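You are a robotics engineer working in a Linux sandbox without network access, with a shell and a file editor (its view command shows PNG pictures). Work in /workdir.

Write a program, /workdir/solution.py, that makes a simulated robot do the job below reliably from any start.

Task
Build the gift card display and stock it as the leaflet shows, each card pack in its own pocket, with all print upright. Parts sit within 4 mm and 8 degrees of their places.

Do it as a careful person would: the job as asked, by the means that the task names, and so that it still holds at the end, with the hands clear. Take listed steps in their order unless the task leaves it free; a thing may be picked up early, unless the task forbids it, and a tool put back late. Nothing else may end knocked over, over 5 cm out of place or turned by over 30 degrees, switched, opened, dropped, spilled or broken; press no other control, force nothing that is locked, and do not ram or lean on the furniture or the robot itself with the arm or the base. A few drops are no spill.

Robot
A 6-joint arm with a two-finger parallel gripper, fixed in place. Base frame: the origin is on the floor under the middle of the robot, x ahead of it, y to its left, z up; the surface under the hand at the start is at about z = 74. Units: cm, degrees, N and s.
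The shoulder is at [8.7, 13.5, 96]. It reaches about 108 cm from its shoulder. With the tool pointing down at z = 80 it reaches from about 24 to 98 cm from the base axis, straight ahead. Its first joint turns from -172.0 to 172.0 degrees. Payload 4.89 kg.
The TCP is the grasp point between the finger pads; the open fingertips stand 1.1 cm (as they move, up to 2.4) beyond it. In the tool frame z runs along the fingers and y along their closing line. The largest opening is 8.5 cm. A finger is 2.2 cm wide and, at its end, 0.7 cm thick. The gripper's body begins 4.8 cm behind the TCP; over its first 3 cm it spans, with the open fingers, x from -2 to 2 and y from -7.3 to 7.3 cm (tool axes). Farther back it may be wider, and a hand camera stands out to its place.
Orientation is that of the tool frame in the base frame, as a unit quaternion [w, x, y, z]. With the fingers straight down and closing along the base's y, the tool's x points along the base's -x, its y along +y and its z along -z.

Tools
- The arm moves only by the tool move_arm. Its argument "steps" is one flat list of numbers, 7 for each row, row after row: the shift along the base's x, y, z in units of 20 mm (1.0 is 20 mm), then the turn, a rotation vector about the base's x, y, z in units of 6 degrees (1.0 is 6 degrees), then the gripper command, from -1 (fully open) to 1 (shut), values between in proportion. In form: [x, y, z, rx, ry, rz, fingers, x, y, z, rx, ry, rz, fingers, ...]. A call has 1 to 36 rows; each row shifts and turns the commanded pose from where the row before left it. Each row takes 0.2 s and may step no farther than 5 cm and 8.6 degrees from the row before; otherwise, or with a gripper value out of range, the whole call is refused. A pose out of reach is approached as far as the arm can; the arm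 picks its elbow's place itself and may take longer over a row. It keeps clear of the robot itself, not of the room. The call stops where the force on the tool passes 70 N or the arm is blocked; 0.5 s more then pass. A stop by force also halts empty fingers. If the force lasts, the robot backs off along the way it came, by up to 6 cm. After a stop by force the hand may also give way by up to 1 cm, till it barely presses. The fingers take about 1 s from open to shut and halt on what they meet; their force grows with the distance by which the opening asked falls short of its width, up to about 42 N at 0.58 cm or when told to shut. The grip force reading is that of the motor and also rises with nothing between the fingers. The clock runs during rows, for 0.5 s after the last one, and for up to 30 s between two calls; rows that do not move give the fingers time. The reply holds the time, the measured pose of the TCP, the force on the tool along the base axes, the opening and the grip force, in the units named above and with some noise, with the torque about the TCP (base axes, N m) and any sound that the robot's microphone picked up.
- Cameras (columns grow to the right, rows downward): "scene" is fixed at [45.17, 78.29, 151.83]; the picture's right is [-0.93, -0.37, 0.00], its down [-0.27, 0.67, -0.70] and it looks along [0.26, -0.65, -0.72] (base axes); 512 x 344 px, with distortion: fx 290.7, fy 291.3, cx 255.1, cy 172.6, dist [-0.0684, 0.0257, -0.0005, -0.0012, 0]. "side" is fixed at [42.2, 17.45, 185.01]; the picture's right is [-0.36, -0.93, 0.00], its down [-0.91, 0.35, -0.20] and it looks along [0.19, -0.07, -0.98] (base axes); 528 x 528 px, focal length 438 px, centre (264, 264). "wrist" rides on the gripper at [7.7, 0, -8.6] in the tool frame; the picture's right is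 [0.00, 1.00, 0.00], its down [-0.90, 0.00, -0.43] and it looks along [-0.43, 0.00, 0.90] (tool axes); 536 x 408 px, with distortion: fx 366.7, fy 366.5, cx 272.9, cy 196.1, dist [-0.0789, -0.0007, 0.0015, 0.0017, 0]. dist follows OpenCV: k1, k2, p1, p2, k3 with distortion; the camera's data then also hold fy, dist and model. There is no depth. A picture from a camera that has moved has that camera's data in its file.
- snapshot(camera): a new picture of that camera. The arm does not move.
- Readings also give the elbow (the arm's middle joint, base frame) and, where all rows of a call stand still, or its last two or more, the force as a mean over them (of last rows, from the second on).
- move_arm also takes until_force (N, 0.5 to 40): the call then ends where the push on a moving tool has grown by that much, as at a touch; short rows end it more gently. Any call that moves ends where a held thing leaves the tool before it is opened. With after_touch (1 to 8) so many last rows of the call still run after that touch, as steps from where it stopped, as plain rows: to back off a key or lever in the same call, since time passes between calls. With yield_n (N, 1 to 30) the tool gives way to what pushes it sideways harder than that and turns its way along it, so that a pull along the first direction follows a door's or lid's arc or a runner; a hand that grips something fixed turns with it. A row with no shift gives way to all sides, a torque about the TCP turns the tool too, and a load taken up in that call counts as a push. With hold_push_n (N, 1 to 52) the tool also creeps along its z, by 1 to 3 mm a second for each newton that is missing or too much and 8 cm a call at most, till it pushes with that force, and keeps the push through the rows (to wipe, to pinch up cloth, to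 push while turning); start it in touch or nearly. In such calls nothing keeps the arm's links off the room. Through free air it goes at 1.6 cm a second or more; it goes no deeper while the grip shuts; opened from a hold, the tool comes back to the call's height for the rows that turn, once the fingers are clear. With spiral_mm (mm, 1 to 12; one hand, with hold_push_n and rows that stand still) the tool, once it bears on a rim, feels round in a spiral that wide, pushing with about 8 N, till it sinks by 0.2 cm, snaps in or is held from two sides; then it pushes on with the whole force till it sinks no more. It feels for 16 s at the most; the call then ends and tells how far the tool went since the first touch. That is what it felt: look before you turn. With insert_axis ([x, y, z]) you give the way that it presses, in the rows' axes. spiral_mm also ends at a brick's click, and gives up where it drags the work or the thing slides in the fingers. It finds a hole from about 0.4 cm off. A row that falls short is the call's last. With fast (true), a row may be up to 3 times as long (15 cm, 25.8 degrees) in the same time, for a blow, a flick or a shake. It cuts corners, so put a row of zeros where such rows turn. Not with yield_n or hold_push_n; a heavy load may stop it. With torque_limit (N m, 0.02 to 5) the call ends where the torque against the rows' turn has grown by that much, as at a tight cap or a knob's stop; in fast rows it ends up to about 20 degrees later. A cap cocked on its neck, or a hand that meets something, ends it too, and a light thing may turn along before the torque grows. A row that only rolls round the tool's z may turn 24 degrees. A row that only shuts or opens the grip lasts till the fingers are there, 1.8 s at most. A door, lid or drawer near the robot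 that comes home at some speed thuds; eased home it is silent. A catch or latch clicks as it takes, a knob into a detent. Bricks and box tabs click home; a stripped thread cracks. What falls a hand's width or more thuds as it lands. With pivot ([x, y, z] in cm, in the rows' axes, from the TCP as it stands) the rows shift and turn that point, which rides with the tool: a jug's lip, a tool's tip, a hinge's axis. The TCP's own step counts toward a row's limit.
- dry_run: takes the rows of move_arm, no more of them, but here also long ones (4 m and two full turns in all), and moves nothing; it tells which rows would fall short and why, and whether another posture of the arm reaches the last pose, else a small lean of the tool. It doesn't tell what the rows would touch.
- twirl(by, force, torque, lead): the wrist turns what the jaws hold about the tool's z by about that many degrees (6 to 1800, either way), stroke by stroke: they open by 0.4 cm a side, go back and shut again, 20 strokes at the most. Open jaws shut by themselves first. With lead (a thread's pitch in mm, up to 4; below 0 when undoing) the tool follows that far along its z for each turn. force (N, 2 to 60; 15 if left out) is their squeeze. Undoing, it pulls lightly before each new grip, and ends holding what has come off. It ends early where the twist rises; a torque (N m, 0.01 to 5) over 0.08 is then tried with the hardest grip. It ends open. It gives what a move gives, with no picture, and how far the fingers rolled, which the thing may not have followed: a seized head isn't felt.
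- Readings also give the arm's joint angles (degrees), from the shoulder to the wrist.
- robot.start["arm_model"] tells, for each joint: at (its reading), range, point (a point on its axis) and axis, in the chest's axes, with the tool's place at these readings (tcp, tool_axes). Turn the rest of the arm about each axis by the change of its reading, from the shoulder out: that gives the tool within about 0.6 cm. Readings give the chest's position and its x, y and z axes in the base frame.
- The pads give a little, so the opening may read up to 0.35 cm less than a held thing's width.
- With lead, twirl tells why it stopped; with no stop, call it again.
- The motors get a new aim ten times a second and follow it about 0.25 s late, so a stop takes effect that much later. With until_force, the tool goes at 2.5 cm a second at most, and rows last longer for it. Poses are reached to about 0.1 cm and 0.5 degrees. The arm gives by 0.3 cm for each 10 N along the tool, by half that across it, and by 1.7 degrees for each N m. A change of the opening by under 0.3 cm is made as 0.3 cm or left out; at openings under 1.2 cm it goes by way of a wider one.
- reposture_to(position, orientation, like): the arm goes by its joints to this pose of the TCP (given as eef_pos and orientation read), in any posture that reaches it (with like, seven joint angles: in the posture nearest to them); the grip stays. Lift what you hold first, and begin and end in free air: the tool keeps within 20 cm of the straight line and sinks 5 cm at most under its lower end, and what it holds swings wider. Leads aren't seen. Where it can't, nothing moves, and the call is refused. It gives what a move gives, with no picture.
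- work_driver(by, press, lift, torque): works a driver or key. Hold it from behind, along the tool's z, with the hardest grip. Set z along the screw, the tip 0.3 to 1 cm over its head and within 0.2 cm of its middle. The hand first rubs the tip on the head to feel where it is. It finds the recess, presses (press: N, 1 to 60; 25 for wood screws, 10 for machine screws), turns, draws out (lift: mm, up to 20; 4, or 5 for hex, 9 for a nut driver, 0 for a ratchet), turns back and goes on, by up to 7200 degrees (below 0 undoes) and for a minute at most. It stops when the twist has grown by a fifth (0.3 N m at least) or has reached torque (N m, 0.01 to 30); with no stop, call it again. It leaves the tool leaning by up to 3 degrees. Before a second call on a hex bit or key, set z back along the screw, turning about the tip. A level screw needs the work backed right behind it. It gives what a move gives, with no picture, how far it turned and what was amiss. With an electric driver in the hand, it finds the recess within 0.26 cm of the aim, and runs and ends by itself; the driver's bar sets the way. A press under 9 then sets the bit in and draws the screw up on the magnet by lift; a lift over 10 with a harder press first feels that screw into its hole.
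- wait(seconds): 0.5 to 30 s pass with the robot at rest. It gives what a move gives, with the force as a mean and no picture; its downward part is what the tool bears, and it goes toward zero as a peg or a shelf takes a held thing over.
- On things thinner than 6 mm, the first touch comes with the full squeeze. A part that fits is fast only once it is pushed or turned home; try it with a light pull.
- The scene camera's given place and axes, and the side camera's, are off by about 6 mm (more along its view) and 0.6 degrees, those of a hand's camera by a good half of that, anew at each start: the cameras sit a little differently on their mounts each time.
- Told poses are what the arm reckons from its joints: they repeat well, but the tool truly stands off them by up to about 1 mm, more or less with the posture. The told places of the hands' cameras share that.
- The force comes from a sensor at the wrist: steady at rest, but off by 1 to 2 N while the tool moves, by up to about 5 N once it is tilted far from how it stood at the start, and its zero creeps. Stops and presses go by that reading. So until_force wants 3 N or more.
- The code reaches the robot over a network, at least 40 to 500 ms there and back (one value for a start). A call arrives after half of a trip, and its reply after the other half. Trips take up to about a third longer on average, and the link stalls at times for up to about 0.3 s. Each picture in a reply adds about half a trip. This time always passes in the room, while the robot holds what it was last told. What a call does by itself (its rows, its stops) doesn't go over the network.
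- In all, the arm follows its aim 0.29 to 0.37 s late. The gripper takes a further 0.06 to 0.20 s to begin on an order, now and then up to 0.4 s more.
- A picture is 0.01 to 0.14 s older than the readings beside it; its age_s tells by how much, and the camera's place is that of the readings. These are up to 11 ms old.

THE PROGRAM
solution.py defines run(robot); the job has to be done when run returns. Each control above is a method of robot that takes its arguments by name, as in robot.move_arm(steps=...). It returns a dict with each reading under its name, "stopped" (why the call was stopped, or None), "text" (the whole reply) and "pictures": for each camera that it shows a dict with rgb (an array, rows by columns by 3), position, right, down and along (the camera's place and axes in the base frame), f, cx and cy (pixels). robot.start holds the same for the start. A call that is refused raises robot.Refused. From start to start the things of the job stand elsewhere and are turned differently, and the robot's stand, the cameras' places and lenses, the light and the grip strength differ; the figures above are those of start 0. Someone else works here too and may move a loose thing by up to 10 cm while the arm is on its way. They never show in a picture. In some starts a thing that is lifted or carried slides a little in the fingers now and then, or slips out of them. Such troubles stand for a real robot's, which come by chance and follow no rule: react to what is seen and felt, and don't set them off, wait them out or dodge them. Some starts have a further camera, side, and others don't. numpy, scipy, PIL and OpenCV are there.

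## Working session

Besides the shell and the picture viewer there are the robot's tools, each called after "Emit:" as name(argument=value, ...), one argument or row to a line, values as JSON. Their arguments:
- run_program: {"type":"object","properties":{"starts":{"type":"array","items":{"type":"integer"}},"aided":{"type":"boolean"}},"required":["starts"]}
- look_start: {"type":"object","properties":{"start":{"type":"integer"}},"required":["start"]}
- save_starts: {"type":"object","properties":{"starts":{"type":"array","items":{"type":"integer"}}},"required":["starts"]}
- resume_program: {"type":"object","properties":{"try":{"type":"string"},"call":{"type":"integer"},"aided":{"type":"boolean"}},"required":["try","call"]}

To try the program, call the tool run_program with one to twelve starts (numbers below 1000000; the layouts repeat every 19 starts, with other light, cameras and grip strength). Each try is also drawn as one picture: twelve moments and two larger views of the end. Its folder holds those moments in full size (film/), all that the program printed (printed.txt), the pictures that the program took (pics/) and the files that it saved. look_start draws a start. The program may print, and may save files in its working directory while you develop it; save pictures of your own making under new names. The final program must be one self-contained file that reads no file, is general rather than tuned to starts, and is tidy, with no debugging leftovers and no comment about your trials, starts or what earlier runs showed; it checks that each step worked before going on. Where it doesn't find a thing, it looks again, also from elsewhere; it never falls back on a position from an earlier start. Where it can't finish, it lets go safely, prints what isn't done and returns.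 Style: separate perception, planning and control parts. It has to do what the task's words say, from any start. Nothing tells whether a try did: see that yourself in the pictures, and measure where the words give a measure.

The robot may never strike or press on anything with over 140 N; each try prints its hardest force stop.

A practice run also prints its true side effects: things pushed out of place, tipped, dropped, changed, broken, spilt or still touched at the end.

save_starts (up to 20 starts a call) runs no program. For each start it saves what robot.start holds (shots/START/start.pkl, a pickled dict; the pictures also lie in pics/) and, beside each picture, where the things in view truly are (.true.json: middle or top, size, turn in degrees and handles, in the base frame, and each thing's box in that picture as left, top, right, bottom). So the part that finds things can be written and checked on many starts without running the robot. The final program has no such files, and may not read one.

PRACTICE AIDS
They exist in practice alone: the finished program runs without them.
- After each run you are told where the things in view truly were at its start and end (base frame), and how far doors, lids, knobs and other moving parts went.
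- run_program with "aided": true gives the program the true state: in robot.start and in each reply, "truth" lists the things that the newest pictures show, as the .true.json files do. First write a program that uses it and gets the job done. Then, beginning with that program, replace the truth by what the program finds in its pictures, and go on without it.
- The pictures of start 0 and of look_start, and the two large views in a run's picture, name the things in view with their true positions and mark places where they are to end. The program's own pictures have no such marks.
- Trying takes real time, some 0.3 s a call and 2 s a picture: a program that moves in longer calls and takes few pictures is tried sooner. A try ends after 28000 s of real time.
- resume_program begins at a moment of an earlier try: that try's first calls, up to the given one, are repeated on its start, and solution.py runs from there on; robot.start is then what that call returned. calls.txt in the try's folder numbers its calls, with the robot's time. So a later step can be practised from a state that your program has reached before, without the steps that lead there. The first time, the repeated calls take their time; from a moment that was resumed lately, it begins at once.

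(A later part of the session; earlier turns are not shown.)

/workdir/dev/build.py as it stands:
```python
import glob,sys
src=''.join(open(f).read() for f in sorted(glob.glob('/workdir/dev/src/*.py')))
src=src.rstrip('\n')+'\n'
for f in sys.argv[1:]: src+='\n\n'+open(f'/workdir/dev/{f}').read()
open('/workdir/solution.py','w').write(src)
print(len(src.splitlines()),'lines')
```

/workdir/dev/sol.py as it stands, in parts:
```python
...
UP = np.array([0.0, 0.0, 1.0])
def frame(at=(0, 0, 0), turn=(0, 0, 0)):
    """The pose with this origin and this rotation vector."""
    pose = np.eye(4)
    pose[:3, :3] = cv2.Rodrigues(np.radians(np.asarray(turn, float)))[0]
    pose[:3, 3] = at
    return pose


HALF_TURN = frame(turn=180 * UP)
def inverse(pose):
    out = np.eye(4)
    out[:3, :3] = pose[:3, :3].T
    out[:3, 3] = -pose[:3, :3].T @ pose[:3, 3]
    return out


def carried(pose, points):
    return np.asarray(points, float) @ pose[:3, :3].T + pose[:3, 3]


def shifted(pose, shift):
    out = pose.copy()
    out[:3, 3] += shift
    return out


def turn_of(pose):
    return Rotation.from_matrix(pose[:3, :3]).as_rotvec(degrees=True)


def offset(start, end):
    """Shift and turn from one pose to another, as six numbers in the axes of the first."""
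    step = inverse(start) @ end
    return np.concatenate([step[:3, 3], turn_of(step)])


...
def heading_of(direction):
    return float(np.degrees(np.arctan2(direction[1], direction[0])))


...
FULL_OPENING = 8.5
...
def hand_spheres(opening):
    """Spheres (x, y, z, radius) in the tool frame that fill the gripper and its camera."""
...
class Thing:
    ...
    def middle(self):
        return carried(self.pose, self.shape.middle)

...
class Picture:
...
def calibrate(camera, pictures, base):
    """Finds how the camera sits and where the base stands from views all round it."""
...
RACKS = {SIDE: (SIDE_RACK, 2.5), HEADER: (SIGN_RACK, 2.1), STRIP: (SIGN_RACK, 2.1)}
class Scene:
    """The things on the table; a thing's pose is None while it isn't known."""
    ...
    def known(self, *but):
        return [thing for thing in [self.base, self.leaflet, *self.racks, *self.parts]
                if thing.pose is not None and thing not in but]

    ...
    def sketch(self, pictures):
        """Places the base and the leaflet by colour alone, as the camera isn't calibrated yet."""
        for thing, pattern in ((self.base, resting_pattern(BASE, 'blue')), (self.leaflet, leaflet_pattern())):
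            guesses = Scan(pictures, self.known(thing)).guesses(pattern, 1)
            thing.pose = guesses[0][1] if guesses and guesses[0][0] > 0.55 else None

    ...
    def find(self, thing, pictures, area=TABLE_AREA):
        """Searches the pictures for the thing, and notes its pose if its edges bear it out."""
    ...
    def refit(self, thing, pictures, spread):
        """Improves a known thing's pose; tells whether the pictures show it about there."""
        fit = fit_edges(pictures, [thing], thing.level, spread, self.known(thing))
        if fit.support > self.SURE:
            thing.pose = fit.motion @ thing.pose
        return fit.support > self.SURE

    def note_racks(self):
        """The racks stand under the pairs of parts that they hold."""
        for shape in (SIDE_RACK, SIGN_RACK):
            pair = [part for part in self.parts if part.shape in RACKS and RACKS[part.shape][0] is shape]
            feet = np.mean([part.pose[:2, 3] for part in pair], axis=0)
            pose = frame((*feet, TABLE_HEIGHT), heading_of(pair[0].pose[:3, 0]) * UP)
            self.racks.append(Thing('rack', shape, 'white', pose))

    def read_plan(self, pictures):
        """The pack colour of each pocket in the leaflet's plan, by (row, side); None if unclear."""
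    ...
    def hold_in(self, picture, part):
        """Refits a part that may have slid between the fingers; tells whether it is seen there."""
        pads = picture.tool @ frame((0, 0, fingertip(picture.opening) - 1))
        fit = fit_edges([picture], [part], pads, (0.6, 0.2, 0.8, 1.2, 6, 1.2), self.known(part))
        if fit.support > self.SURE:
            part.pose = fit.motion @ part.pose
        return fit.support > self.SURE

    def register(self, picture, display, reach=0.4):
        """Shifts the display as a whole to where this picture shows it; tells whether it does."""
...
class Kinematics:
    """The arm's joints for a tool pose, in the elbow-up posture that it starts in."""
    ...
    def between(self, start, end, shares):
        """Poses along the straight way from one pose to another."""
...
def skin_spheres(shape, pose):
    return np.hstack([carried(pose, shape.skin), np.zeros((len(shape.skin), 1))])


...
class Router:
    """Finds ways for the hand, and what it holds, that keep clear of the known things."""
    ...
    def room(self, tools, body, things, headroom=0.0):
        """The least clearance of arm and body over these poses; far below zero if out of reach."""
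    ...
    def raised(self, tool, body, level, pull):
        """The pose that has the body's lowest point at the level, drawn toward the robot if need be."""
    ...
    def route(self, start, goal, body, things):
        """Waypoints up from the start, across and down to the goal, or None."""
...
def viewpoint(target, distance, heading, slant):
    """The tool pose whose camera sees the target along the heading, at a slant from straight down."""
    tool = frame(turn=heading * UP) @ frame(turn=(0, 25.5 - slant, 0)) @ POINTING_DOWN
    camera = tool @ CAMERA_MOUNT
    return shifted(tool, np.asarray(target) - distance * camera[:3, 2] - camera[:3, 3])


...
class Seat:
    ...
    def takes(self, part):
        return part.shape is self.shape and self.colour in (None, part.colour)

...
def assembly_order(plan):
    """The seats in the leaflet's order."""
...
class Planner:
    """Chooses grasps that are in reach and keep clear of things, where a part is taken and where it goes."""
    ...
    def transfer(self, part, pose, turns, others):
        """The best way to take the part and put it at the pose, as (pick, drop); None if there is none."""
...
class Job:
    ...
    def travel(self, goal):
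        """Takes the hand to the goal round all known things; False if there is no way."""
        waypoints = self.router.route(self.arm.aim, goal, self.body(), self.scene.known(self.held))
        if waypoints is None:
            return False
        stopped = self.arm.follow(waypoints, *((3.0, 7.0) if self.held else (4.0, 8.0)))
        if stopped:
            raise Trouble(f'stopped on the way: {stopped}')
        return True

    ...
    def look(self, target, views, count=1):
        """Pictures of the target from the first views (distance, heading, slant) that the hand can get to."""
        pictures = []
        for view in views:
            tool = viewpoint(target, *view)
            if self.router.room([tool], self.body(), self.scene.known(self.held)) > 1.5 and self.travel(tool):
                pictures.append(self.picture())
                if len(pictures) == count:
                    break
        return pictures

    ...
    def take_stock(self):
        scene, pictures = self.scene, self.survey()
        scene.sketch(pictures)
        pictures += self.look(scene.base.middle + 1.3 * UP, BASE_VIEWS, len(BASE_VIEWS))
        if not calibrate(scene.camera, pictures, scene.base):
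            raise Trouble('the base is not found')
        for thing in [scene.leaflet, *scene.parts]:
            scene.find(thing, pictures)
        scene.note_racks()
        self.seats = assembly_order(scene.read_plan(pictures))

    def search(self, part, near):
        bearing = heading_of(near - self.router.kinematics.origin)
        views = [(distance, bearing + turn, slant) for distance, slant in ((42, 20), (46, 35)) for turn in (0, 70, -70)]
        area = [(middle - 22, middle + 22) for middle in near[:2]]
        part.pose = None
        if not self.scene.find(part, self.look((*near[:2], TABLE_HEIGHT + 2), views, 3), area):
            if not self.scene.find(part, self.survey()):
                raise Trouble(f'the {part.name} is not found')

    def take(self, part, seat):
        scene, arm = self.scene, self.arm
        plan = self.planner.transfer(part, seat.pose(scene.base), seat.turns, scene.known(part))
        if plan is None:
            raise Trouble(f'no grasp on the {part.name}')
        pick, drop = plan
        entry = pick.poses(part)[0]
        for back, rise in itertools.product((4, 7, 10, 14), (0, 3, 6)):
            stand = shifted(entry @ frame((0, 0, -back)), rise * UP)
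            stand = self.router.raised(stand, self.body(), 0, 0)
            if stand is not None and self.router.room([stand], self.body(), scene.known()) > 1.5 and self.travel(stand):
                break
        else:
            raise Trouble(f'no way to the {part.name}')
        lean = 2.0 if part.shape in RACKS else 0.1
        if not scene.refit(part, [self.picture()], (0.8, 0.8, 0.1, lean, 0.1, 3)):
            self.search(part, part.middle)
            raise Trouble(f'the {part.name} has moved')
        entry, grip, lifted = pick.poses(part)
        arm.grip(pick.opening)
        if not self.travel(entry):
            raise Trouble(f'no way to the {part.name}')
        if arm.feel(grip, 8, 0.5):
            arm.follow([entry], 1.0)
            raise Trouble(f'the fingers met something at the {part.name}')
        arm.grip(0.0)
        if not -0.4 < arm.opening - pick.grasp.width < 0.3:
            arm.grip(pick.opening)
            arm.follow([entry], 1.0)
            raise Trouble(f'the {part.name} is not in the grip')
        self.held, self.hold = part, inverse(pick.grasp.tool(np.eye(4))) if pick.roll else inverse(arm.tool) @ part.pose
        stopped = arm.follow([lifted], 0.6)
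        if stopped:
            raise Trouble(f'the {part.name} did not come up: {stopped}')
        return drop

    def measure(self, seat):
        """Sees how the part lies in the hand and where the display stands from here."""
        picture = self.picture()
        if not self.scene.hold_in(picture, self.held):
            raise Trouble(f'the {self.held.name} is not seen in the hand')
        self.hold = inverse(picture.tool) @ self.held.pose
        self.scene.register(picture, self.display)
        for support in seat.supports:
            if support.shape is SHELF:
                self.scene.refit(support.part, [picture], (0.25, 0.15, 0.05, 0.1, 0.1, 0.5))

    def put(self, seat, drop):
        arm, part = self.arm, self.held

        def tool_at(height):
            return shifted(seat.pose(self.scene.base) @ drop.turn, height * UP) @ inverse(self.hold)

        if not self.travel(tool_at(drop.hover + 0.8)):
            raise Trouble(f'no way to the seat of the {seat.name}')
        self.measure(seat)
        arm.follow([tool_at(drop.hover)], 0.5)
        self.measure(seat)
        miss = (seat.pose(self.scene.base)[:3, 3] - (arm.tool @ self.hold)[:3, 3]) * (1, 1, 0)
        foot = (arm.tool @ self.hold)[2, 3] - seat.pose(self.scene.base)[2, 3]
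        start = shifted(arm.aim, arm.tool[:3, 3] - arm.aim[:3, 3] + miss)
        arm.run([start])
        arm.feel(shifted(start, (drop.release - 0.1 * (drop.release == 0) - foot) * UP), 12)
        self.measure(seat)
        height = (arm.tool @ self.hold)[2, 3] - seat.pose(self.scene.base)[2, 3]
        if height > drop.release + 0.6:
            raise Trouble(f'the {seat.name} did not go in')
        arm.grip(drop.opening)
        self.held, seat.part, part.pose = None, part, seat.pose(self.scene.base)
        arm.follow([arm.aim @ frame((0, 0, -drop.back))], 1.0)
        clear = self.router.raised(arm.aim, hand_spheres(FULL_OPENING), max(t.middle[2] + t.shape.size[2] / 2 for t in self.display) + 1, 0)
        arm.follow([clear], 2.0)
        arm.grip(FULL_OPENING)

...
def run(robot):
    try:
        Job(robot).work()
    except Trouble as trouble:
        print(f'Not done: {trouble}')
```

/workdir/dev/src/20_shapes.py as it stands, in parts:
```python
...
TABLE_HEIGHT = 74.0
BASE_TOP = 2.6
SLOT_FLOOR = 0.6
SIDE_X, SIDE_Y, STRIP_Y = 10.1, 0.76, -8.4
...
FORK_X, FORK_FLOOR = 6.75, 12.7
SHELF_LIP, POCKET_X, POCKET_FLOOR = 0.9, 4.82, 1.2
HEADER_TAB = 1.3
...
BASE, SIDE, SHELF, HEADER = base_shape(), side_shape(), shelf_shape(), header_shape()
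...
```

```bash
cd /workdir && grep -n -E "measure|check|TROUBLE|stopped|transfer|take:| 12 t=" runs/008_start24/log.txt | cut -c1-200; echo; grep -n -E "measure|check|TROUBLE|stopped|transfer|take:| 12 t=" runs/008_start20/log.txt | cut -c1-200
```

```text
27:transfer: side tips [-1.65  0.   -7.9   0.    0.    0.  ] roll 0 open 2.8 back 4.0 | hover 2.5 rel 0.0 back 4.0 (0.2s)
36:take: hold [ -1.61  -0.03 -10.43  -0.18   0.17  -0.18] (26.7s)
41:measure: part-seat [-0.03  0.17  3.41  0.37 -0.06  0.43] (1.0s)
46:measure: part-seat [-0.08  0.16  2.66  0.37 -0.04  0.5 ] (0.6s)
48:  #39 move_arm 10r 12 t=98.8 p=[64.71, 12.1, 85.23] F=[-3.2, -0.8, 7.6] T=[-0.03, -0.1, -0.13] w=0.8 g=37.9 
52:measure: part-seat [ 0.01 -0.01  0.12  0.02 -0.12  0.14] (1.2s)
62:check: == left side [-0.02  0.02  0.08  0.13 -0.11  0.07] (2.8s)
63:transfer: side tips [-1.65  0.   -7.9   0.    0.    0.  ] roll 0 open 2.8 back 4.0 | hover 2.5 rel 0.0 back 4.0 (0.1s)
72:take: hold [ -1.59   0.04 -10.5    0.19   0.     0.05] (12.7s)
77:measure: part-seat [-0.19 -0.02  2.65  0.05 -0.13  0.07] (0.8s)
82:measure: part-seat [-0.05  0.08  2.13  0.    0.46 -0.07] (0.6s)
84:  #59 move_arm 8r 12 t=135.7 p=[64.83, -8.05, 86.63] F=[-3.6, 0.0, 5.0] T=[0.15, -0.19, 0.02] w=0.8 g=37.9 
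88:measure: part-seat [-0.09  0.02  0.22 -0.13  0.48 -0.1 ] (0.7s)
98:check: == right side [ 0.08 -0.02  0.07 -0.13 -0.05  0.02] (2.5s)
99:transfer: shelf tips [-0.   0.  -1.2  0.   0.   0. ] roll 0 open 4.6 back 3.0 | hover 5.8 rel 0.0 back 3.0 (0.1s)
108:take: hold [-0.07 -0.15 -3.68 -0.16 -0.02 -0.27] (13.1s)
114:measure: part-seat [-0.15  0.03  6.8   0.14 -0.82  0.33] (1.3s)
119:measure: part-seat [-0.09 -0.1   5.95  0.18 -0.03  0.34] (0.9s)
121:  #80 move_arm 21r 12 t=175.4 p=[57.57, 1.98, 81.0] F=[-0.8, -0.6, 0.0] T=[0.09, -0.09, 0.03] w=2.6 g=37.9 stopped in row 21: the force on the tool changed by as much as was asked; the commanded p
125:measure: part-seat [-0.01 -0.04  0.37  0.13 -1.01  0.42] (1.0s)
135:check: == shelf 1 [ 0.03 -0.08  0.24 -0.11  0.17  0.41] (4.1s)
136:transfer: shelf tips [  -0.     0.    -1.2   -0.    -0.  -180. ] roll 0 open 4.6 back 3.0 | hover 5.9 rel 0.0 back 3.0 (0.1s)
145:take: hold [   0.22    0.01   -3.6     0.62    0.12 -179.56] (13.2s)
151:measure: part-seat [ 0.03  0.04  6.8  -0.16  0.1  -0.2 ] (1.4s)
156:measure: part-seat [ 0.08  0.07  5.96 -0.05  0.81 -0.21] (0.9s)
158:  #101 move_arm 21r 12 t=217.6 p=[62.59, 1.8, 86.48] F=[-1.3, -0.4, 0.7] T=[0.08, -0.17, 0.0] w=2.6 g=37.8 stopped in row 14: the force on the tool changed by as much as was asked; the commanded p
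162:measure: part-seat [ 0.44  0.22  2.44  0.09  7.43 -0.1 ] (1.1s)
163:put TROUBLE the shelf 2 did not go in

27:transfer: side tips [-1.65  0.   -7.9   0.    0.    0.  ] roll 0 open 2.8 back 4.0 | hover 2.5 rel 0.0 back 4.0 (0.1s)
36:take: hold [ -1.62   0.08 -10.58  -0.02   0.28  -0.41] (26.8s)
41:measure: part-seat [-0.07 -0.04  3.58  0.17 -0.23  0.41] (1.0s)
46:measure: part-seat [ 0.    0.09  2.69  0.13 -0.13  0.4 ] (0.8s)
48:  #39 move_arm 10r 12 t=100.3 p=[74.79, 7.08, 85.41] F=[0.5, 0.1, 1.0] T=[-0.05, -0.02, -0.03] w=0.79 g=32.6 
52:measure: part-seat [-0.03  0.    0.16  0.04 -0.08  0.17] (1.5s)
62:check: == left side [ 0.02  0.02  0.11  0.03 -0.23 -0.01] (2.5s)
63:transfer: side tips [-1.65  0.   -7.9   0.    0.    0.  ] roll 0 open 2.8 back 4.0 | hover 2.5 rel 0.0 back 4.0 (0.1s)
72:take: hold [ -1.69   0.1  -10.42   0.01   0.35  -0.14] (13.5s)
77:measure: part-seat [-0.01 -0.01  3.45  0.18 -0.41  0.23] (0.8s)
82:measure: part-seat [-0.1   0.1   2.74  0.02  0.17  0.16] (0.6s)
84:  #59 move_arm 10r 12 t=136.5 p=[75.02, -13.11, 85.3] F=[-0.9, -0.3, 2.1] T=[0.05, -0.05, 0.01] w=0.79 g=32.8 
88:measure: part-seat [ 0.01  0.    0.22 -0.05  0.3   0.13] (0.7s)
98:check: == right side [ 0.06 -0.04  0.13 -0.3  -0.13  0.03] (2.6s)
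99:transfer: shelf tips [  -0.     0.    -1.2   -0.    -0.  -180. ] roll 0 open 4.6 back 3.0 | hover 5.9 rel 0.0 back 3.0 (0.1s)
108:take: hold [ -0.07   0.05  -3.81  -0.26  -0.27 179.97] (11.8s)
114:measure: part-seat [-0.16 -0.15  7.04  0.15 -0.17  0.27] (0.9s)
119:measure: part-seat [-0.07 -0.04  6.15  0.17 -0.28  0.3 ] (0.9s)
121:  #80 move_arm 21r 12 t=178.1 p=[67.74, -2.95, 81.12] F=[-0.5, -0.1, 3.6] T=[0.05, 0.06, 0.01] w=2.61 g=32.9 
125:measure: part-seat [-0.07  0.01  0.29  0.18 -0.1   0.39] (1.3s)
135:check: == shelf 1 [-0.06 -0.07  0.3   0.07  0.3   0.55] (4.3s)
136:transfer: shelf tips [-0.   0.  -1.2  0.   0.   0. ] roll 0 open 4.6 back 3.0 | hover 5.9 rel 0.0 back 3.0 (0.1s)
145:take: hold [ 0.16  0.14 -3.77 -0.15  0.   -0.05] (13.0s)
151:measure: part-seat [-0.05 -0.03  6.91  0.04  0.37 -0.02] (1.3s)
156:measure: part-seat [-0.13 -0.18  5.92 -0.04 -2.2   0.33] (0.9s)
158:  #101 move_arm 21r 12 t=221.9 p=[72.48, -3.01, 84.31] F=[0.1, -0.1, 3.0] T=[0.12, -0.14, -0.02] w=2.61 g=32.9 
162:measure: part-seat [-0.19 -0.13  0.32  0.22 -0.3   0.59] (0.9s)
172:check: == shelf 2 [-0.15 -0.14  0.35  0.27  0.03  0.3 ] (3.9s)
173:transfer: shelf tips [  -0.     0.    -1.2   -0.    -0.  -180. ] roll 0 open 4.6 back 3.0 | hover 6.5 rel 0.0 back 3.0 (0.1s)
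182:take: hold [ -0.1   -0.11  -3.8   -0.09   0.25 179.82] (11.8s)
188:measure: part-seat [-0.04 -0.11  7.44  0.34  0.07  0.29] (1.3s)
193:measure: part-seat [ 0.   -0.11  6.69  0.45 -0.09  0.34] (1.0s)
195:  #122 move_arm 23r 12 t=265.3 p=[77.38, -3.06, 87.54] F=[-1.2, 0.3, 3.6] T=[-0.07, 0.06, 0.02] w=2.61 g=32.7 
199:measure: part-seat [-0.07 -0.1   0.4   0.44 -0.11  0.52] (0.9s)
209:check: == shelf 3 [-0.01 -0.08  0.39  0.85  0.32  0.53] (4.0s)
210:transfer: orange pack tips [-0.   0.  -3.8  0.   0.   0. ] roll 0 open 3.6 back 2.5 | hover 2.9 rel 0.0 back 2.5 (0.2s)
219:take: hold [-0.01 -0.14 -6.49 -0.46  0.06  0.06] (11.4s)
225:measure: part-seat [ 0.07 -0.28  3.95  0.54 -1.43 -0.24] (1.0s)
231:measure: part-seat [-0.01 -0.09  3.14  0.01 -0.18  0.35] (1.0s)
233:  #142 move_arm 11r 12 t=302.8 p=[77.38, 1.67, 91.32] F=[0.3, -0.2, 1.8] T=[-0.09, 0.02, 0.02] w=1.58 g=32.2 
238:measure: part-seat [-0.03 -0.1   0.24 -0.06 -0.15  0.47] (1.3s)
248:check: == orange pack [ 0.1   0.13  0.12  0.99 -0.42 -0.05] (4.0s)
249:transfer: blue pack tips [-0.   0.  -3.8  0.   0.   0. ] roll 0 open 3.6 back 2.5 | hover 2.9 rel 0.0 back 2.5 (0.2s)
258:take: hold [ 0.1  -0.21 -6.45 -0.24 -0.15 -0.18] (12.0s)
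264:measure: part-seat [ 0.08 -0.47  4.06  0.2  -0.88 -0.13] (1.0s)
270:measure: part-seat [ 0.07 -0.2   3.1   0.02 -0.28  0.26] (1.1s)
272:  #162 move_arm 11r 12 t=339.6 p=[77.18, -8.03, 93.1] F=[0.4, 0.1, 0.9] T=[-0.02, -0.02, 0.02] w=1.58 g=32.7 stopped in row 7: the force on the tool changed by as much as was asked; the commanded 
277:measure: part-seat [ 0.04 -0.25  2.3   0.12 -0.54  0.29] (1.0s)
278:put TROUBLE the blue pack did not go in
```

View /workdir/runs/008_start20/film.png

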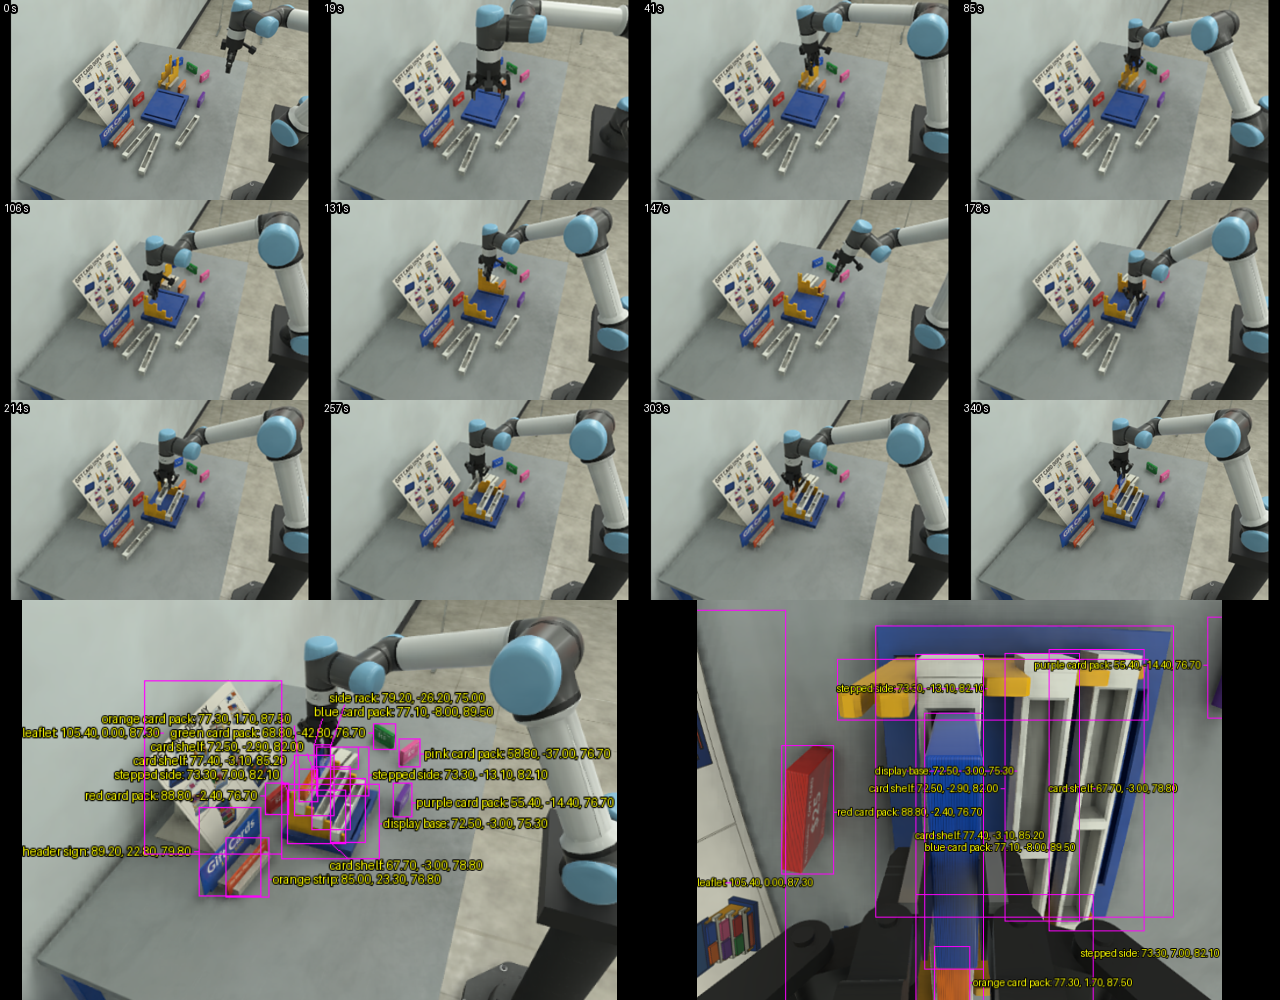

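```bash
cd /workdir/dev && cat > t8.py <<'E'
from lib import *
import sys
def tool(r):
    w,x,y,z=r['orientation']; return frame(r['eef_pos'],Rotation.from_quat([x,y,z,w]).as_rotvec(degrees=True))
st,calls,fits=pickle.load(open(sys.argv[1]+'/rec.pkl','rb'))
aim=tool(st); prev=aim.copy()
lo,hi=int(sys.argv[2]),int(sys.argv[3])
for n,(name,k,out) in enumerate(calls,1):
    if name!='move_arm': continue
    a0=aim.copy()
    for r in np.reshape(k['steps'],(-1,7)):
        aim=frame(aim[:3,3]+2*r[:3],turn_of(frame(turn=6*r[3:6])@aim))
    t=tool(out)
    if lo<=n<=hi: print(n,len(k['steps'])//7,k.get('until_force',''),'cmd',np.round(aim[:3,3]-a0[:3,3],2),'act',np.round(t[:3,3]-prev[:3,3],2),'err',np.round(t[:3,3]-aim[:3,3],2),np.round(turn_of(t@inverse(aim)),2),'aim',np.round(aim[:3,3],2),'STOP' if out['stopped'] else '')
    prev=t
    if out['stopped']: aim=t
E
OMP_NUM_THREADS=1 python t8.py ../runs/008_start20 100 165; python - <<'E'
import pickle
st,calls,f=pickle.load(open('/workdir/runs/008_start20/rec.pkl','rb'))
print(calls[161][2]['text']); print(calls[161][2].keys())
E
```

```text
100 1  cmd [ 0.03 -0.02  0.21] act [-0.02  0.02  0.19] err [-0.18  0.14  0.19] [-0.29  0.18  0.43] aim [72.59 -3.11 90.08] 
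101 21 12 cmd [ 0.    0.   -6.02] act [ 0.07 -0.04 -5.96] err [-0.11  0.1   0.25] [0.2  0.02 0.19] aim [72.59 -3.11 84.06] 
103 2  cmd [0. 0. 0.] act [ 0.    0.02 -0.12] err [-0.11  0.12  0.13] [0.2  0.02 0.19] aim [72.59 -3.11 84.06] 
104 7  cmd [0.01 0.01 3.  ] act [-0.02 -0.01  3.  ] err [-0.14  0.1   0.13] [0.2  0.02 0.19] aim [72.6  -3.1  87.06] 
105 6  cmd [0.   0.   4.73] act [-0.02  0.03  4.76] err [-0.16  0.13  0.16] [0.2  0.02 0.19] aim [72.6  -3.1  91.79] 
106 2  cmd [0. 0. 0.] act [ 0.   -0.01 -0.01] err [-0.16  0.12  0.15] [0.2  0.02 0.19] aim [72.6  -3.1  91.79] 
107 17  cmd [-13.92   0.09   8.79] act [-13.81   0.14   8.79] err [-0.06  0.17  0.16] [-0.05  0.05 -0.04] aim [ 58.69  -3.01 100.57] 
109 16  cmd [ 17.94  27.34 -15.87] act [ 17.94  27.32 -15.92] err [-0.05  0.15  0.11] [-0.09  0.09  0.19] aim [76.62 24.33 84.7 ] 
111 2  cmd [0. 0. 0.] act [ 0.01 -0.01  0.01] err [-0.04  0.14  0.12] [-0.09  0.09  0.19] aim [76.62 24.33 84.7 ] 
112 4  cmd [ 0.04 -0.01 -3.98] act [ 0.   -0.03 -3.91] err [-0.08  0.12  0.18] [-0.11  0.1   0.18] aim [76.66 24.32 80.73] 
113 7 8 cmd [ 0.  0. -3.] act [ 0.01  0.01 -3.01] err [-0.07  0.12  0.17] [-0.11  0.1   0.18] aim [76.66 24.33 77.73] 
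114 2  cmd [0. 0. 0.] act [-0.01  0.    0.02] err [-0.08  0.12  0.19] [-0.03  0.17  0.18] aim [76.66 24.33 77.73] 
115 5  cmd [0. 0. 1.] act [-0.04  0.    1.01] err [-0.12  0.12  0.2 ] [-0.11  0.1   0.18] aim [76.66 24.33 78.73] 
116 9  cmd [ 0.    0.   18.09] act [ 0.    0.01 18.04] err [-0.12  0.13  0.15] [-0.11  0.1   0.18] aim [76.66 24.33 96.82] 
117 31  cmd [  0.78 -27.45  -2.36] act [  0.79 -27.53  -2.4 ] err [-0.12  0.05  0.11] [ 0.06 -0.28  0.09] aim [77.45 -3.12 94.46] 
119 5  cmd [ 0.01 -0.03 -0.78] act [ 0.03 -0.02 -0.72] err [-0.1   0.06  0.18] [ 0.05 -0.39  0.32] aim [77.46 -3.15 93.67] 
121 1  cmd [-0.02  0.02  0.18] act [-0.01  0.    0.12] err [-0.09  0.04  0.12] [ 0.13 -0.31  0.32] aim [77.44 -3.13 93.85] 
122 23 12 cmd [ 0.    0.   -6.77] act [ 0.03  0.03 -6.43] err [-0.06  0.07  0.46] [ 0.05 -0.39  0.32] aim [77.44 -3.13 87.08] 
124 2  cmd [0. 0. 0.] act [0.   0.   0.01] err [-0.06  0.07  0.47] [ 0.05 -0.39  0.32] aim [77.44 -3.13 87.08] 
125 7  cmd [0. 0. 3.] act [-0.04  0.01  2.76] err [-0.1   0.08  0.23] [ 0.05 -0.39  0.32] aim [77.44 -3.13 90.08] 
126 4  cmd [0.   0.   1.71] act [-0.02  0.01  1.74] err [-0.12  0.09  0.26] [ 0.05 -0.39  0.32] aim [77.44 -3.13 91.79] 
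127 2  cmd [0. 0. 0.] act [0. 0. 0.] err [-0.12  0.09  0.26] [ 0.05 -0.39  0.32] aim [77.44 -3.13 91.79] 
128 17  cmd [-16.25   0.21  10.37] act [-16.24   0.18  10.32] err [-0.11  0.06  0.21] [ 0.04 -0.08  0.25] aim [ 61.19  -2.92 102.16] 
130 16  cmd [  7.8  -18.81 -15.36] act [  7.78 -18.84 -15.27] err [-0.13  0.03  0.3 ] [-0.38  0.33  0.  ] aim [ 68.99 -21.73  86.8 ] 
132 2  cmd [0. 0. 0.] act [ 0.   -0.01 -0.01] err [-0.13  0.02  0.29] [-0.39  0.17  0.  ] aim [ 68.99 -21.73  86.8 ] 
133 5  cmd [ 0.05  0.12 -4.06] act [ 0.07  0.13 -4.07] err [-0.11  0.03  0.28] [-0.39  0.16 -0.06] aim [ 69.04 -21.61  82.74] 
134 6 8 cmd [ 0.  -0.  -2.5] act [ 0.03  0.   -2.54] err [-0.08  0.03  0.24] [-0.39  0.16 -0.06] aim [ 69.04 -21.61  80.24] 
135 2  cmd [0. 0. 0.] act [ 0.   -0.01  0.  ] err [-0.08  0.02  0.24] [ 0.12  0.45 -0.06] aim [ 69.04 -21.61  80.24] 
136 5  cmd [0. 0. 1.] act [-0.02  0.01  1.  ] err [-0.1   0.03  0.24] [ 0.12  0.45 -0.06] aim [ 69.04 -21.61  81.24] 
137 25  cmd [ 8.19 23.36 13.49] act [ 8.21 23.33 13.51] err [-0.08  0.    0.26] [-0.19  0.1  -0.16] aim [77.23  1.75 94.73] 
139 5  cmd [ 0.23 -0.11 -0.77] act [ 0.24 -0.04 -0.81] err [-0.07  0.07  0.23] [-0.08 -0.15  0.33] aim [77.46  1.64 93.95] 
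141 1  cmd [0.   0.02 0.23] act [0.   0.   0.26] err [-0.07  0.05  0.26] [-0.08 -0.15  0.33] aim [77.46  1.66 94.18] 
142 11 12 cmd [ 0.    0.   -3.21] act [-0.01 -0.04 -3.12] err [-0.08  0.01  0.35] [-0.24 -0.15  0.33] aim [77.46  1.66 90.97] 
144 2  cmd [0. 0. 0.] act [-0.06 -0.02 -0.14] err [-0.14 -0.01  0.21] [-0.08  0.01  0.33] aim [77.46  1.66 90.97] 
145 6  cmd [ 0.06 -0.05  2.5 ] act [ 0.12 -0.04  2.55] err [-0.08 -0.    0.26] [-0.08  0.01  0.33] aim [77.52  1.61 93.47] 
146 1  cmd [0. 0. 0.] act [ 0.    0.   -0.01] err [-0.08 -0.    0.25] [-0.08  0.01  0.33] aim [77.52  1.61 93.47] 
147 2  cmd [0. 0. 0.] act [0. 0. 0.] err [-0.08 -0.    0.25] [-0.08  0.01  0.33] aim [77.52  1.61 93.47] 
148 17  cmd [-16.33  -2.27   9.3 ] act [-16.31  -2.26   9.28] err [-0.06  0.01  0.23] [0.15 0.05 0.09] aim [ 61.19  -0.66 102.77] 
150 16  cmd [ 18.36 -45.31 -16.11] act [ 18.22 -45.34 -16.17] err [-0.2  -0.02  0.17] [-0.07  0.38  0.04] aim [ 79.55 -45.97  86.66] 
152 2  cmd [0. 0. 0.] act [0.01 0.02 0.01] err [-0.19 -0.    0.18] [-0.07  0.38  0.04] aim [ 79.55 -45.97  86.66] 
153 5  cmd [ 0.02  0.16 -4.06] act [ 0.04  0.17 -4.03] err [-0.17  0.01  0.21] [0.   0.28 0.18] aim [ 79.57 -45.81  82.6 ] 
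154 6 8 cmd [ 0.  -0.  -2.5] act [-0.02  0.02 -2.52] err [-0.2   0.03  0.19] [0.   0.28 0.18] aim [ 79.58 -45.81  80.1 ] 
155 2  cmd [0. 0. 0.] act [0.   0.   0.02] err [-0.2   0.03  0.21] [0.   0.28 0.18] aim [ 79.58 -45.81  80.1 ] 
156 5  cmd [0. 0. 1.] act [0.   0.   1.02] err [-0.2   0.03  0.23] [0.   0.28 0.18] aim [ 79.58 -45.81  81.1 ] 
157 29  cmd [-2.41 37.87 13.62] act [-2.4 37.8 13.6] err [-0.19 -0.04  0.2 ] [-0.03  0.06  0.06] aim [77.17 -7.94 94.73] 
159 6  cmd [ 0.29 -0.06 -0.99] act [ 0.26 -0.04 -1.04] err [-0.22 -0.02  0.16] [-0.36  0.    0.29] aim [77.46 -8.   93.73] 
161 1  cmd [-0.06  0.05  0.16] act [-0.07  0.07  0.21] err [-0.23  0.01  0.21] [-0.36  0.    0.29] aim [77.4  -7.96 93.89] 
162 11 12 cmd [ 0.   0.  -3.2] act [ 0.01 -0.08 -1.  ] err [-0.22 -0.07  2.41] [-0.68  0.    0.29] aim [77.4  -7.96 90.69] STOP
time: 339.6
eef_pos: [77.18, -8.03, 93.1]
orientation: [0.006, 0.71, -0.704, -0.004]
ft_force: [0.4, 0.1, 0.9]
ft_torque: [-0.02, -0.02, 0.02]
width: 1.58
gripper_force: 32.7
joint angles: [-17.1, 34.3, 0.0, 76.1, 109.7, 90.4, -107.6]
elbow: [29.09, -6.41, 131.11]
joints allow a turn about the tool's z of: [280.0, -60.0]
chest position: [-0.01, -0.01, 96.0]
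chest axes: [[1.0, 0.0, 0.0], [0.0, 1.0, 0.0], [0.0, 0.0, 1.0]]
stopped in row 7: the force on the tool changed by as much as was asked; the commanded pose now lies on the row's line, as far along as the tool got
dict_keys(['stopped', 'text', 'time', 'eef_pos', 'orientation', 'ft_force', 'ft_torque', 'width', 'gripper_force', 'joint angles', 'elbow', "joints allow a turn about the tool's z of", 'chest position', 'chest axes', 'stopped in row 7', 'truth', 'pictures'])
```

```bash
cd /workdir/dev && python - <<'E'
import pickle
for s in (20,29):
    st,calls,f=pickle.load(open(f'/workdir/runs/008_start{s}/rec.pkl','rb'))
    for name,k,o in calls[::-1]:
        if o.get('truth') and len(o['truth'])>8:
            for t in o['truth']: print(t)
            break
    print()
    break
for t in st['truth']:
    if t['name'] in('stepped side','header sign','orange strip','side rack','sign rack','display base'): print(t)
E
ls /workdir/start0/pics; cat /workdir/start0/pics/000_scene.json | head -c 1500
```

```text
{'name': 'stepped side', 'centre': [73.3, 7.0, 82.1], 'size': [15.5, 0.8, 14.9], 'yaw': 0.0, 'tilt': 0, 'foot_top_z': [74.7, 89.6]}
{'name': 'stepped side', 'centre': [73.3, -13.1, 82.1], 'size': [15.5, 0.8, 14.9], 'yaw': 0.0, 'tilt': 0, 'foot_top_z': [74.7, 89.6]}
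{'name': 'card shelf', 'centre': [67.7, -3.0, 78.8], 'size': [22.4, 2.6, 3.2], 'yaw': 90.0, 'tilt': 0, 'foot_top_z': [77.2, 80.4]}
{'name': 'card shelf', 'centre': [72.5, -2.9, 82.0], 'size': [22.4, 2.6, 3.2], 'yaw': 90.0, 'tilt': 0, 'foot_top_z': [80.4, 83.6]}
{'name': 'card shelf', 'centre': [77.4, -3.1, 85.2], 'size': [22.4, 2.6, 3.2], 'yaw': 90.0, 'tilt': 0, 'foot_top_z': [83.6, 86.8]}
{'name': 'green card pack', 'centre': [68.8, -42.8, 76.7], 'size': [8.6, 1.6, 5.4], 'yaw': 151.0, 'tilt': 0, 'foot_top_z': [74.0, 79.4]}
{'name': 'red card pack', 'centre': [88.8, -2.4, 76.7], 'size': [8.6, 1.6, 5.4], 'yaw': 76.0, 'tilt': 0, 'foot_top_z': [74.0, 79.4]}
{'name': 'purple card pack', 'centre': [55.4, -14.4, 76.7], 'size': [8.6, 1.6, 5.4], 'yaw': -97.0, 'tilt': 0, 'foot_top_z': [74.0, 79.4]}
{'name': 'pink card pack', 'centre': [58.8, -37.0, 76.7], 'size': [8.6, 1.6, 5.4], 'yaw': -112.0, 'tilt': 0, 'foot_top_z': [74.0, 79.4]}
{'name': 'orange card pack', 'centre': [77.3, 1.7, 87.5], 'size': [8.6, 1.6, 5.4], 'yaw': -90.0, 'tilt': 0, 'foot_top_z': [84.8, 90.2]}
{'name': 'blue card pack', 'centre': [77.1, -8.0, 89.5], 'size': [8.6, 1.6, 5.4], 'yaw': -89.0, 'tilt': 1, 'foot_top_z': [86.8, 92.2]}
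{'name': 'orange strip', 'centre': [85.0, 23.3, 76.8], 'size': [17.0, 0.4, 4.6], 'yaw': -98.0, 'tilt': 0, 'foot_top_z': [74.5, 79.1]}
{'name': 'header sign', 'centre': [89.2, 22.8, 79.8], 'size': [23.4, 0.4, 10.6], 'yaw': -98.0, 'tilt': 2, 'foot_top_z': [74.5, 85.1]}
{'name': 'display base', 'centre': [72.5, -3.0, 75.3], 'size': [25.0, 19.4, 2.6], 'yaw': -90.0, 'tilt': 0, 'foot_top_z': [74.0, 76.6]}
{'name': 'side rack', 'centre': [79.2, -26.2, 75.0], 'size': [12.0, 9.0, 2.0], 'yaw': -99.0, 'tilt': 0, 'foot_top_z': [74.0, 76.0]}
{'name': 'leaflet', 'centre': [105.4, 0.0, 87.3], 'size': [42.0, 19.3, 26.5], 'yaw': -89.0, 'tilt': 0, 'foot_top_z': [74.0, 100.5]}

{'name': 'stepped side', 'centre': [76.7, -25.8, 81.9], 'size': [15.5, 0.8, 14.9], 'yaw': -99.0, 'tilt': 0, 'foot_top_z': [74.5, 89.4]}
{'name': 'stepped side', 'centre': [81.6, -26.6, 81.9], 'size': [15.5, 0.8, 14.9], 'yaw': -99.0, 'tilt': 0, 'foot_top_z': [74.5, 89.4]}
{'name': 'orange strip', 'centre': [85.0, 23.3, 76.8], 'size': [17.0, 0.4, 4.6], 'yaw': -98.0, 'tilt': 0, 'foot_top_z': [74.5, 79.1]}
{'name': 'header sign', 'centre': [89.2, 22.8, 79.8], 'size': [23.4, 0.4, 10.6], 'yaw': -98.0, 'tilt': 2, 'foot_top_z': [74.5, 85.1]}
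{'name': 'display base', 'centre': [72.5, -3.0, 75.3], 'size': [25.0, 19.4, 2.6], 'yaw': -90.0, 'tilt': 0, 'foot_top_z': [74.0, 76.6]}
000_scene.json
000_scene.png
000_side.json
000_side.png
000_wrist.json
000_wrist.png
{"position": [45.17, 78.29, 151.83], "right": [-0.9272, -0.3745, 0.0], "down": [-0.269, 0.6661, -0.6957], "along": [0.2605, -0.645, -0.7184], "f": 290.7, "cx": 255.1, "cy": 172.6, "fy": 291.3, "dist": [-0.0684, 0.0257, -0.0005, -0.0012, 0], "model": "radial", "age_s": 0.087}
```

View /workdir/start0/pics/000_scene.png

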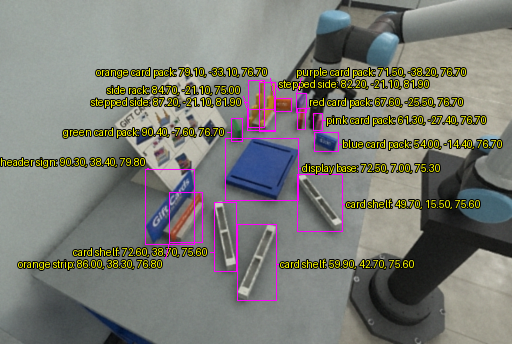

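```bash
cd /workdir/dev && python - <<'E'
import re
p='src/20_shapes.py'; s=open(p).read()
s=s.replace('SLOT_FLOOR = 0.6','SLOT_FLOOR = 0.7').replace('SHELF_LIP, POCKET_X, POCKET_FLOOR = 0.9,','SHELF_LIP, POCKET_X, POCKET_FLOOR = 0.8,')
open(p,'w').write(s)
E
cat > src/80_control.py <<'E'
# ======================================================================================
# Control: the arm
# ======================================================================================

class Trouble(Exception):
    """A step didn't go as planned."""


class Arm:
    """Moves the tool through poses, works the fingers and takes pictures."""

    MOST_ROWS = 36

    def __init__(self, robot, kinematics, camera):
        self.robot, self.kinematics, self.camera = robot, kinematics, camera
        self.reading, self.asked = robot.start, FULL_OPENING

    @property
    def tool(self):
        w, x, y, z = self.reading['orientation']
        return frame(self.reading['eef_pos'], Rotation.from_quat([x, y, z, w]).as_rotvec(degrees=True))

    @property
    def opening(self):
        return float(self.reading['width'])

    def run(self, poses, **options):
        """Goes through the poses, a row for each; returns why it stopped, if it did."""
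        fingers = float(np.clip(1 - 2 * self.asked / FULL_OPENING, -1, 1))
        for first in range(0, len(poses), self.MOST_ROWS):
            aim, rows = self.tool, []
            for pose in poses[first:first + self.MOST_ROWS]:
                shift, turn = pose[:3, 3] - aim[:3, 3], turn_of(pose @ inverse(aim))
                excess = max(1.0, np.linalg.norm(shift) / 4.9, np.linalg.norm(turn) / 8.5)
                rows += [*(shift / excess / 2), *(turn / excess / 6), fingers]
                aim = frame(aim[:3, 3] + shift / excess, turn_of(frame(turn=turn / excess) @ aim))
            try:
                self.reading = self.robot.move_arm(steps=[float(value) for value in rows], **options)
            except self.robot.Refused as refusal:
                return f'refused: {refusal}'
            miss = offset(aim, self.tool)
            if self.reading['stopped'] or np.linalg.norm(miss[:3]) > 1.0 or np.linalg.norm(miss[3:]) > 3:
                return self.reading['stopped'] or 'fell short'
        return None

    def eased(self, start, end, shift, turn):
        """Poses from start to end that speed up and slow down gently."""
        span = self.kinematics.span(start, end, shift, turn)
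        if span < 0.005:
            return []
        count = int(np.ceil(span + 2)) if span > 0.5 else 2
        speeds = np.minimum(np.minimum(np.arange(count), np.arange(count)[::-1]) + 1, 3.0)
        return self.kinematics.between(start, end, np.cumsum(speeds) / speeds.sum())

    def follow(self, waypoints, shift=4.0, turn=8.0):
        """Goes straight from waypoint to waypoint; returns why it stopped, if it did."""
        poses, start = [], self.tool
        for waypoint in waypoints:
            leg = self.eased(start, waypoint, shift, turn)
            if poses and len(poses) + len(leg) >= self.MOST_ROWS:
                stopped, poses = self.run(poses), []
                if stopped:
                    return stopped
            poses, start = poses + leg, waypoint
        return self.run(poses + [start])

    def slide(self, shift, step=1.0):
        """Shifts the tool without turning it; returns why it stopped, if it did."""
        return self.follow([shifted(self.tool, shift)], step)

    def feel(self, shift, force, step=0.3):
        """Shifts the tool slowly, or till it touches; returns why it stopped, if it did."""
        count = int(np.linalg.norm(shift) / step) + 1
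        return self.run([shifted(self.tool, shift * (i + 1) / count) for i in range(count)], until_force=force)

    def align(self, hold, goal):
        """Brings a frame that rides with the tool to the goal: first its turn, then its place."""
        for attempt in range(5):
            now = self.tool @ hold
            miss = goal[:3, 3] - now[:3, 3]
            if attempt < 3 and np.abs(turn_of(goal @ inverse(now))).max() > 0.33:
                stopped = self.follow([goal @ inverse(hold)], 0.5, 2.0)
            elif np.linalg.norm(miss[:2]) > 0.05 or abs(miss[2]) > 0.15:
                stopped = self.slide(miss, 0.5)
            else:
                break
            if stopped:
                return stopped
        return None

    def grip(self, opening):
        self.asked = opening
        return self.run([self.tool] * 2)

    def picture(self):
        return Picture(self.robot.snapshot(camera='wrist')['pictures']['wrist'], self.camera, self.opening)


E
cat > src/90_job.py <<'E'
# ======================================================================================
# Control: the job
# ======================================================================================

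SURVEY = [((44, -2), 60, -5, 10), ((48, 38), 60, 45, 12), ((78, 38), 54, 65, 22), ((86, 14), 56, 0, 32),
          ((86, -14), 56, -15, 32), ((64, 20), 52, -70, 22), ((76, -40), 54, -70, 22), ((46, -42), 60, -55, 12),
          ((62, -28), 52, 70, 22)]
BASE_VIEWS = [(36, 100, 15), (36, 0, 15), (36, -100, 15), (34, 0, 50)]


class Job:
    def __init__(self, robot):
        self.scene, kinematics = Scene(), Kinematics(robot.start)
        self.arm, self.router = Arm(robot, kinematics, self.scene.camera), Router(kinematics)
        self.planner = Planner(self.router)
        self.seats, self.held, self.hold = [], None, None

    @property
    def display(self):
        return [self.scene.base] + [seat.part for seat in self.seats if seat.part]

    def body(self):
        hand = hand_spheres(round(self.arm.opening, 1))
        return np.vstack([hand, skin_spheres(self.held.shape, self.hold)]) if self.held else hand

    def travel(self, goal):
        """Takes the hand to the goal round all known things; False if there is no way."""
        waypoints = self.router.route(self.arm.tool, goal, self.body(), self.scene.known(self.held))
        if waypoints is None:
            return False
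        stopped = self.arm.follow(waypoints, *((3.0, 7.0) if self.held else (4.0, 8.0)))
        if stopped:
            raise Trouble(f'stopped on the way: {stopped}')
        return True

    def picture(self):
        picture = self.arm.picture()
        if self.held:
            self.held.pose = picture.tool @ self.hold
        return picture

    def look(self, target, views, count=1):
        """Pictures of the target from the first views (distance, heading, slant) that the hand can get to."""
        pictures = []
        for view in views:
            tool = viewpoint(target, *view)
            if self.router.room([tool], self.body(), self.scene.known(self.held)) > 1.5 and self.travel(tool):
                pictures.append(self.picture())
                if len(pictures) == count:
                    break
        return pictures

    def survey(self):
        return [picture for spot, *view in SURVEY for picture in self.look((*spot, TABLE_HEIGHT + 2), [view])]

    def take_stock(self):
        scene, pictures = self.scene, self.survey()
        scene.sketch(pictures)
        pictures += self.look(scene.base.middle + 1.3 * UP, BASE_VIEWS, len(BASE_VIEWS))
        if not calibrate(scene.camera, pictures, scene.base):
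            raise Trouble('the base is not found')
        for thing in [scene.leaflet, *scene.parts]:
            scene.find(thing, pictures)
        scene.note_racks()
        for part in scene.parts[:2]:
            if part.pose[0, 1] < 0:
                part.pose = part.pose @ HALF_TURN
        self.seats = assembly_order(scene.read_plan(pictures))

    def search(self, part, near):
        bearing = heading_of(near - self.router.kinematics.origin)
        views = [(distance, bearing + turn, slant) for distance, slant in ((42, 20), (46, 35)) for turn in (0, 70, -70)]
        area = [(middle - 22, middle + 22) for middle in near[:2]]
        part.pose = None
        if not self.scene.find(part, self.look((*near[:2], TABLE_HEIGHT + 2), views, 3), area):
            if not self.scene.find(part, self.survey()):
                raise Trouble(f'the {part.name} is not found')

    def take(self, part, seat):
        scene, arm = self.scene, self.arm
        plan = self.planner.transfer(part, seat.pose(scene.base), seat.turns, scene.known(part))
        if plan is None:
            raise Trouble(f'no grasp on the {part.name}')
        pick, drop = plan
        entry = pick.poses(part)[0]
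        for back, rise in itertools.product((4, 7, 10, 14), (0, 3, 6)):
            stand = shifted(entry @ frame((0, 0, -back)), rise * UP)
            stand = self.router.raised(stand, self.body(), 0, 0)
            if stand is not None and self.router.room([stand], self.body(), scene.known()) > 1.5 and self.travel(stand):
                break
        else:
            raise Trouble(f'no way to the {part.name}')
        lean = 2.0 if part.shape in RACKS else 0.1
        if not scene.refit(part, [self.picture()], (0.8, 0.8, 0.1, lean, 0.1, 3)):
            self.search(part, part.middle)
            raise Trouble(f'the {part.name} has moved')
        entry, grip, lifted = pick.poses(part)
        arm.grip(pick.opening)
        if not self.travel(entry):
            raise Trouble(f'no way to the {part.name}')
        if arm.feel(grip[:3, 3] - arm.tool[:3, 3], 8, 0.5):
            arm.follow([entry], 1.0)
            raise Trouble(f'the fingers met something at the {part.name}')
        arm.grip(0.0)
        if not -0.4 < arm.opening - pick.grasp.width < 0.3:
            arm.grip(pick.opening)
            arm.follow([entry], 1.0)
            raise Trouble(f'the {part.name} is not in the grip')
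        self.held, self.hold = part, inverse(pick.grasp.tool(np.eye(4))) if pick.roll else inverse(arm.tool) @ part.pose
        stopped = arm.slide(pick.lift * UP, 0.6)
        if stopped:
            raise Trouble(f'the {part.name} did not come up: {stopped}')
        return drop

    def measure(self, seat):
        """Sees how the part lies in the hand and where the display stands from here."""
        picture = self.picture()
        if not self.scene.hold_in(picture, self.held):
            raise Trouble(f'the {self.held.name} is not seen in the hand')
        self.hold = inverse(picture.tool) @ self.held.pose
        self.scene.register(picture, self.display)
        for support in seat.supports:
            if support.shape is SHELF:
                self.scene.refit(support.part, [picture], (0.25, 0.15, 0.05, 0.1, 0.1, 0.5))

    def put(self, seat, drop):
        arm, part = self.arm, self.held

        def over_seat(height, nudge=(0, 0)):
            return seat.pose(self.scene.base) @ frame((*nudge, height)) @ drop.turn

        def height():
            return (arm.tool @ self.hold)[2, 3] - over_seat(0)[2, 3]

        if not self.travel(over_seat(drop.hover + 0.8) @ inverse(self.hold)):
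            raise Trouble(f'no way to the seat of the {seat.name}')
        for nudge in ((0, 0), (0, 0), (0, 0.15), (0, -0.15), (0.15, 0), (-0.15, 0)):
            self.measure(seat)
            arm.follow([over_seat(drop.hover, nudge) @ inverse(self.hold)], 0.5, 2.0)
            self.measure(seat)
            arm.align(self.hold, over_seat(drop.hover, nudge))
            arm.feel((drop.release - 0.15 * (drop.release == 0) - height()) * UP, 15)
            self.measure(seat)
            if height() < drop.release + 0.35:
                break
            arm.slide((drop.hover + 0.8 - height()) * UP, 0.6)
        else:
            raise Trouble(f'the {seat.name} did not go in')
        arm.grip(drop.opening)
        self.held, seat.part, part.pose = None, part, seat.pose(self.scene.base)
        arm.slide(-drop.back * arm.tool[:3, 2])
        clear = self.router.raised(arm.tool, hand_spheres(FULL_OPENING), max(t.middle[2] + t.shape.size[2] / 2 for t in self.display) + 1, 0)
        arm.follow([clear], 2.0)
        arm.grip(FULL_OPENING)

    def check(self, seat):
        scene = self.scene
        target = carried(scene.base.pose, (seat.local[0, 3] / 2, seat.local[1, 3] / 2, seat.local[2, 3] / 2 + 5))
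        ahead = heading_of(scene.base.pose[:3, 1])
        pictures = self.look(target, [(distance, ahead, slant) for distance in (34, 40) for slant in (45, 35, 25)])
        scene.register(pictures[0], [thing for thing in self.display if thing is not seat.part])
        seat.part.pose = seat.pose(scene.base)
        scene.refit(seat.part, pictures, (0.4, 0.4, 0.6, 2, 2, 1))

    def work(self):
        self.take_stock()
        origin = self.router.kinematics.origin
        for seat in self.seats:
            for _ in range(3):
                parts = [part for part in self.scene.parts if seat.takes(part) and part not in self.display]
                part = min(parts, key=lambda part: np.linalg.norm(part.middle - origin))
                try:
                    drop = self.take(part, seat)
                    break
                except Trouble as trouble:
                    print(trouble)
                    if self.held:
                        raise
                    self.arm.grip(FULL_OPENING)
            else:
                raise Trouble(seat.name)
            self.put(seat, drop)
            self.check(seat)


def run(robot):
    try:
        Job(robot).work()
    except Trouble as trouble:
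        print(f'Not done: {trouble}')
E
python build.py f_log.py
```

```text
1469 lines
```

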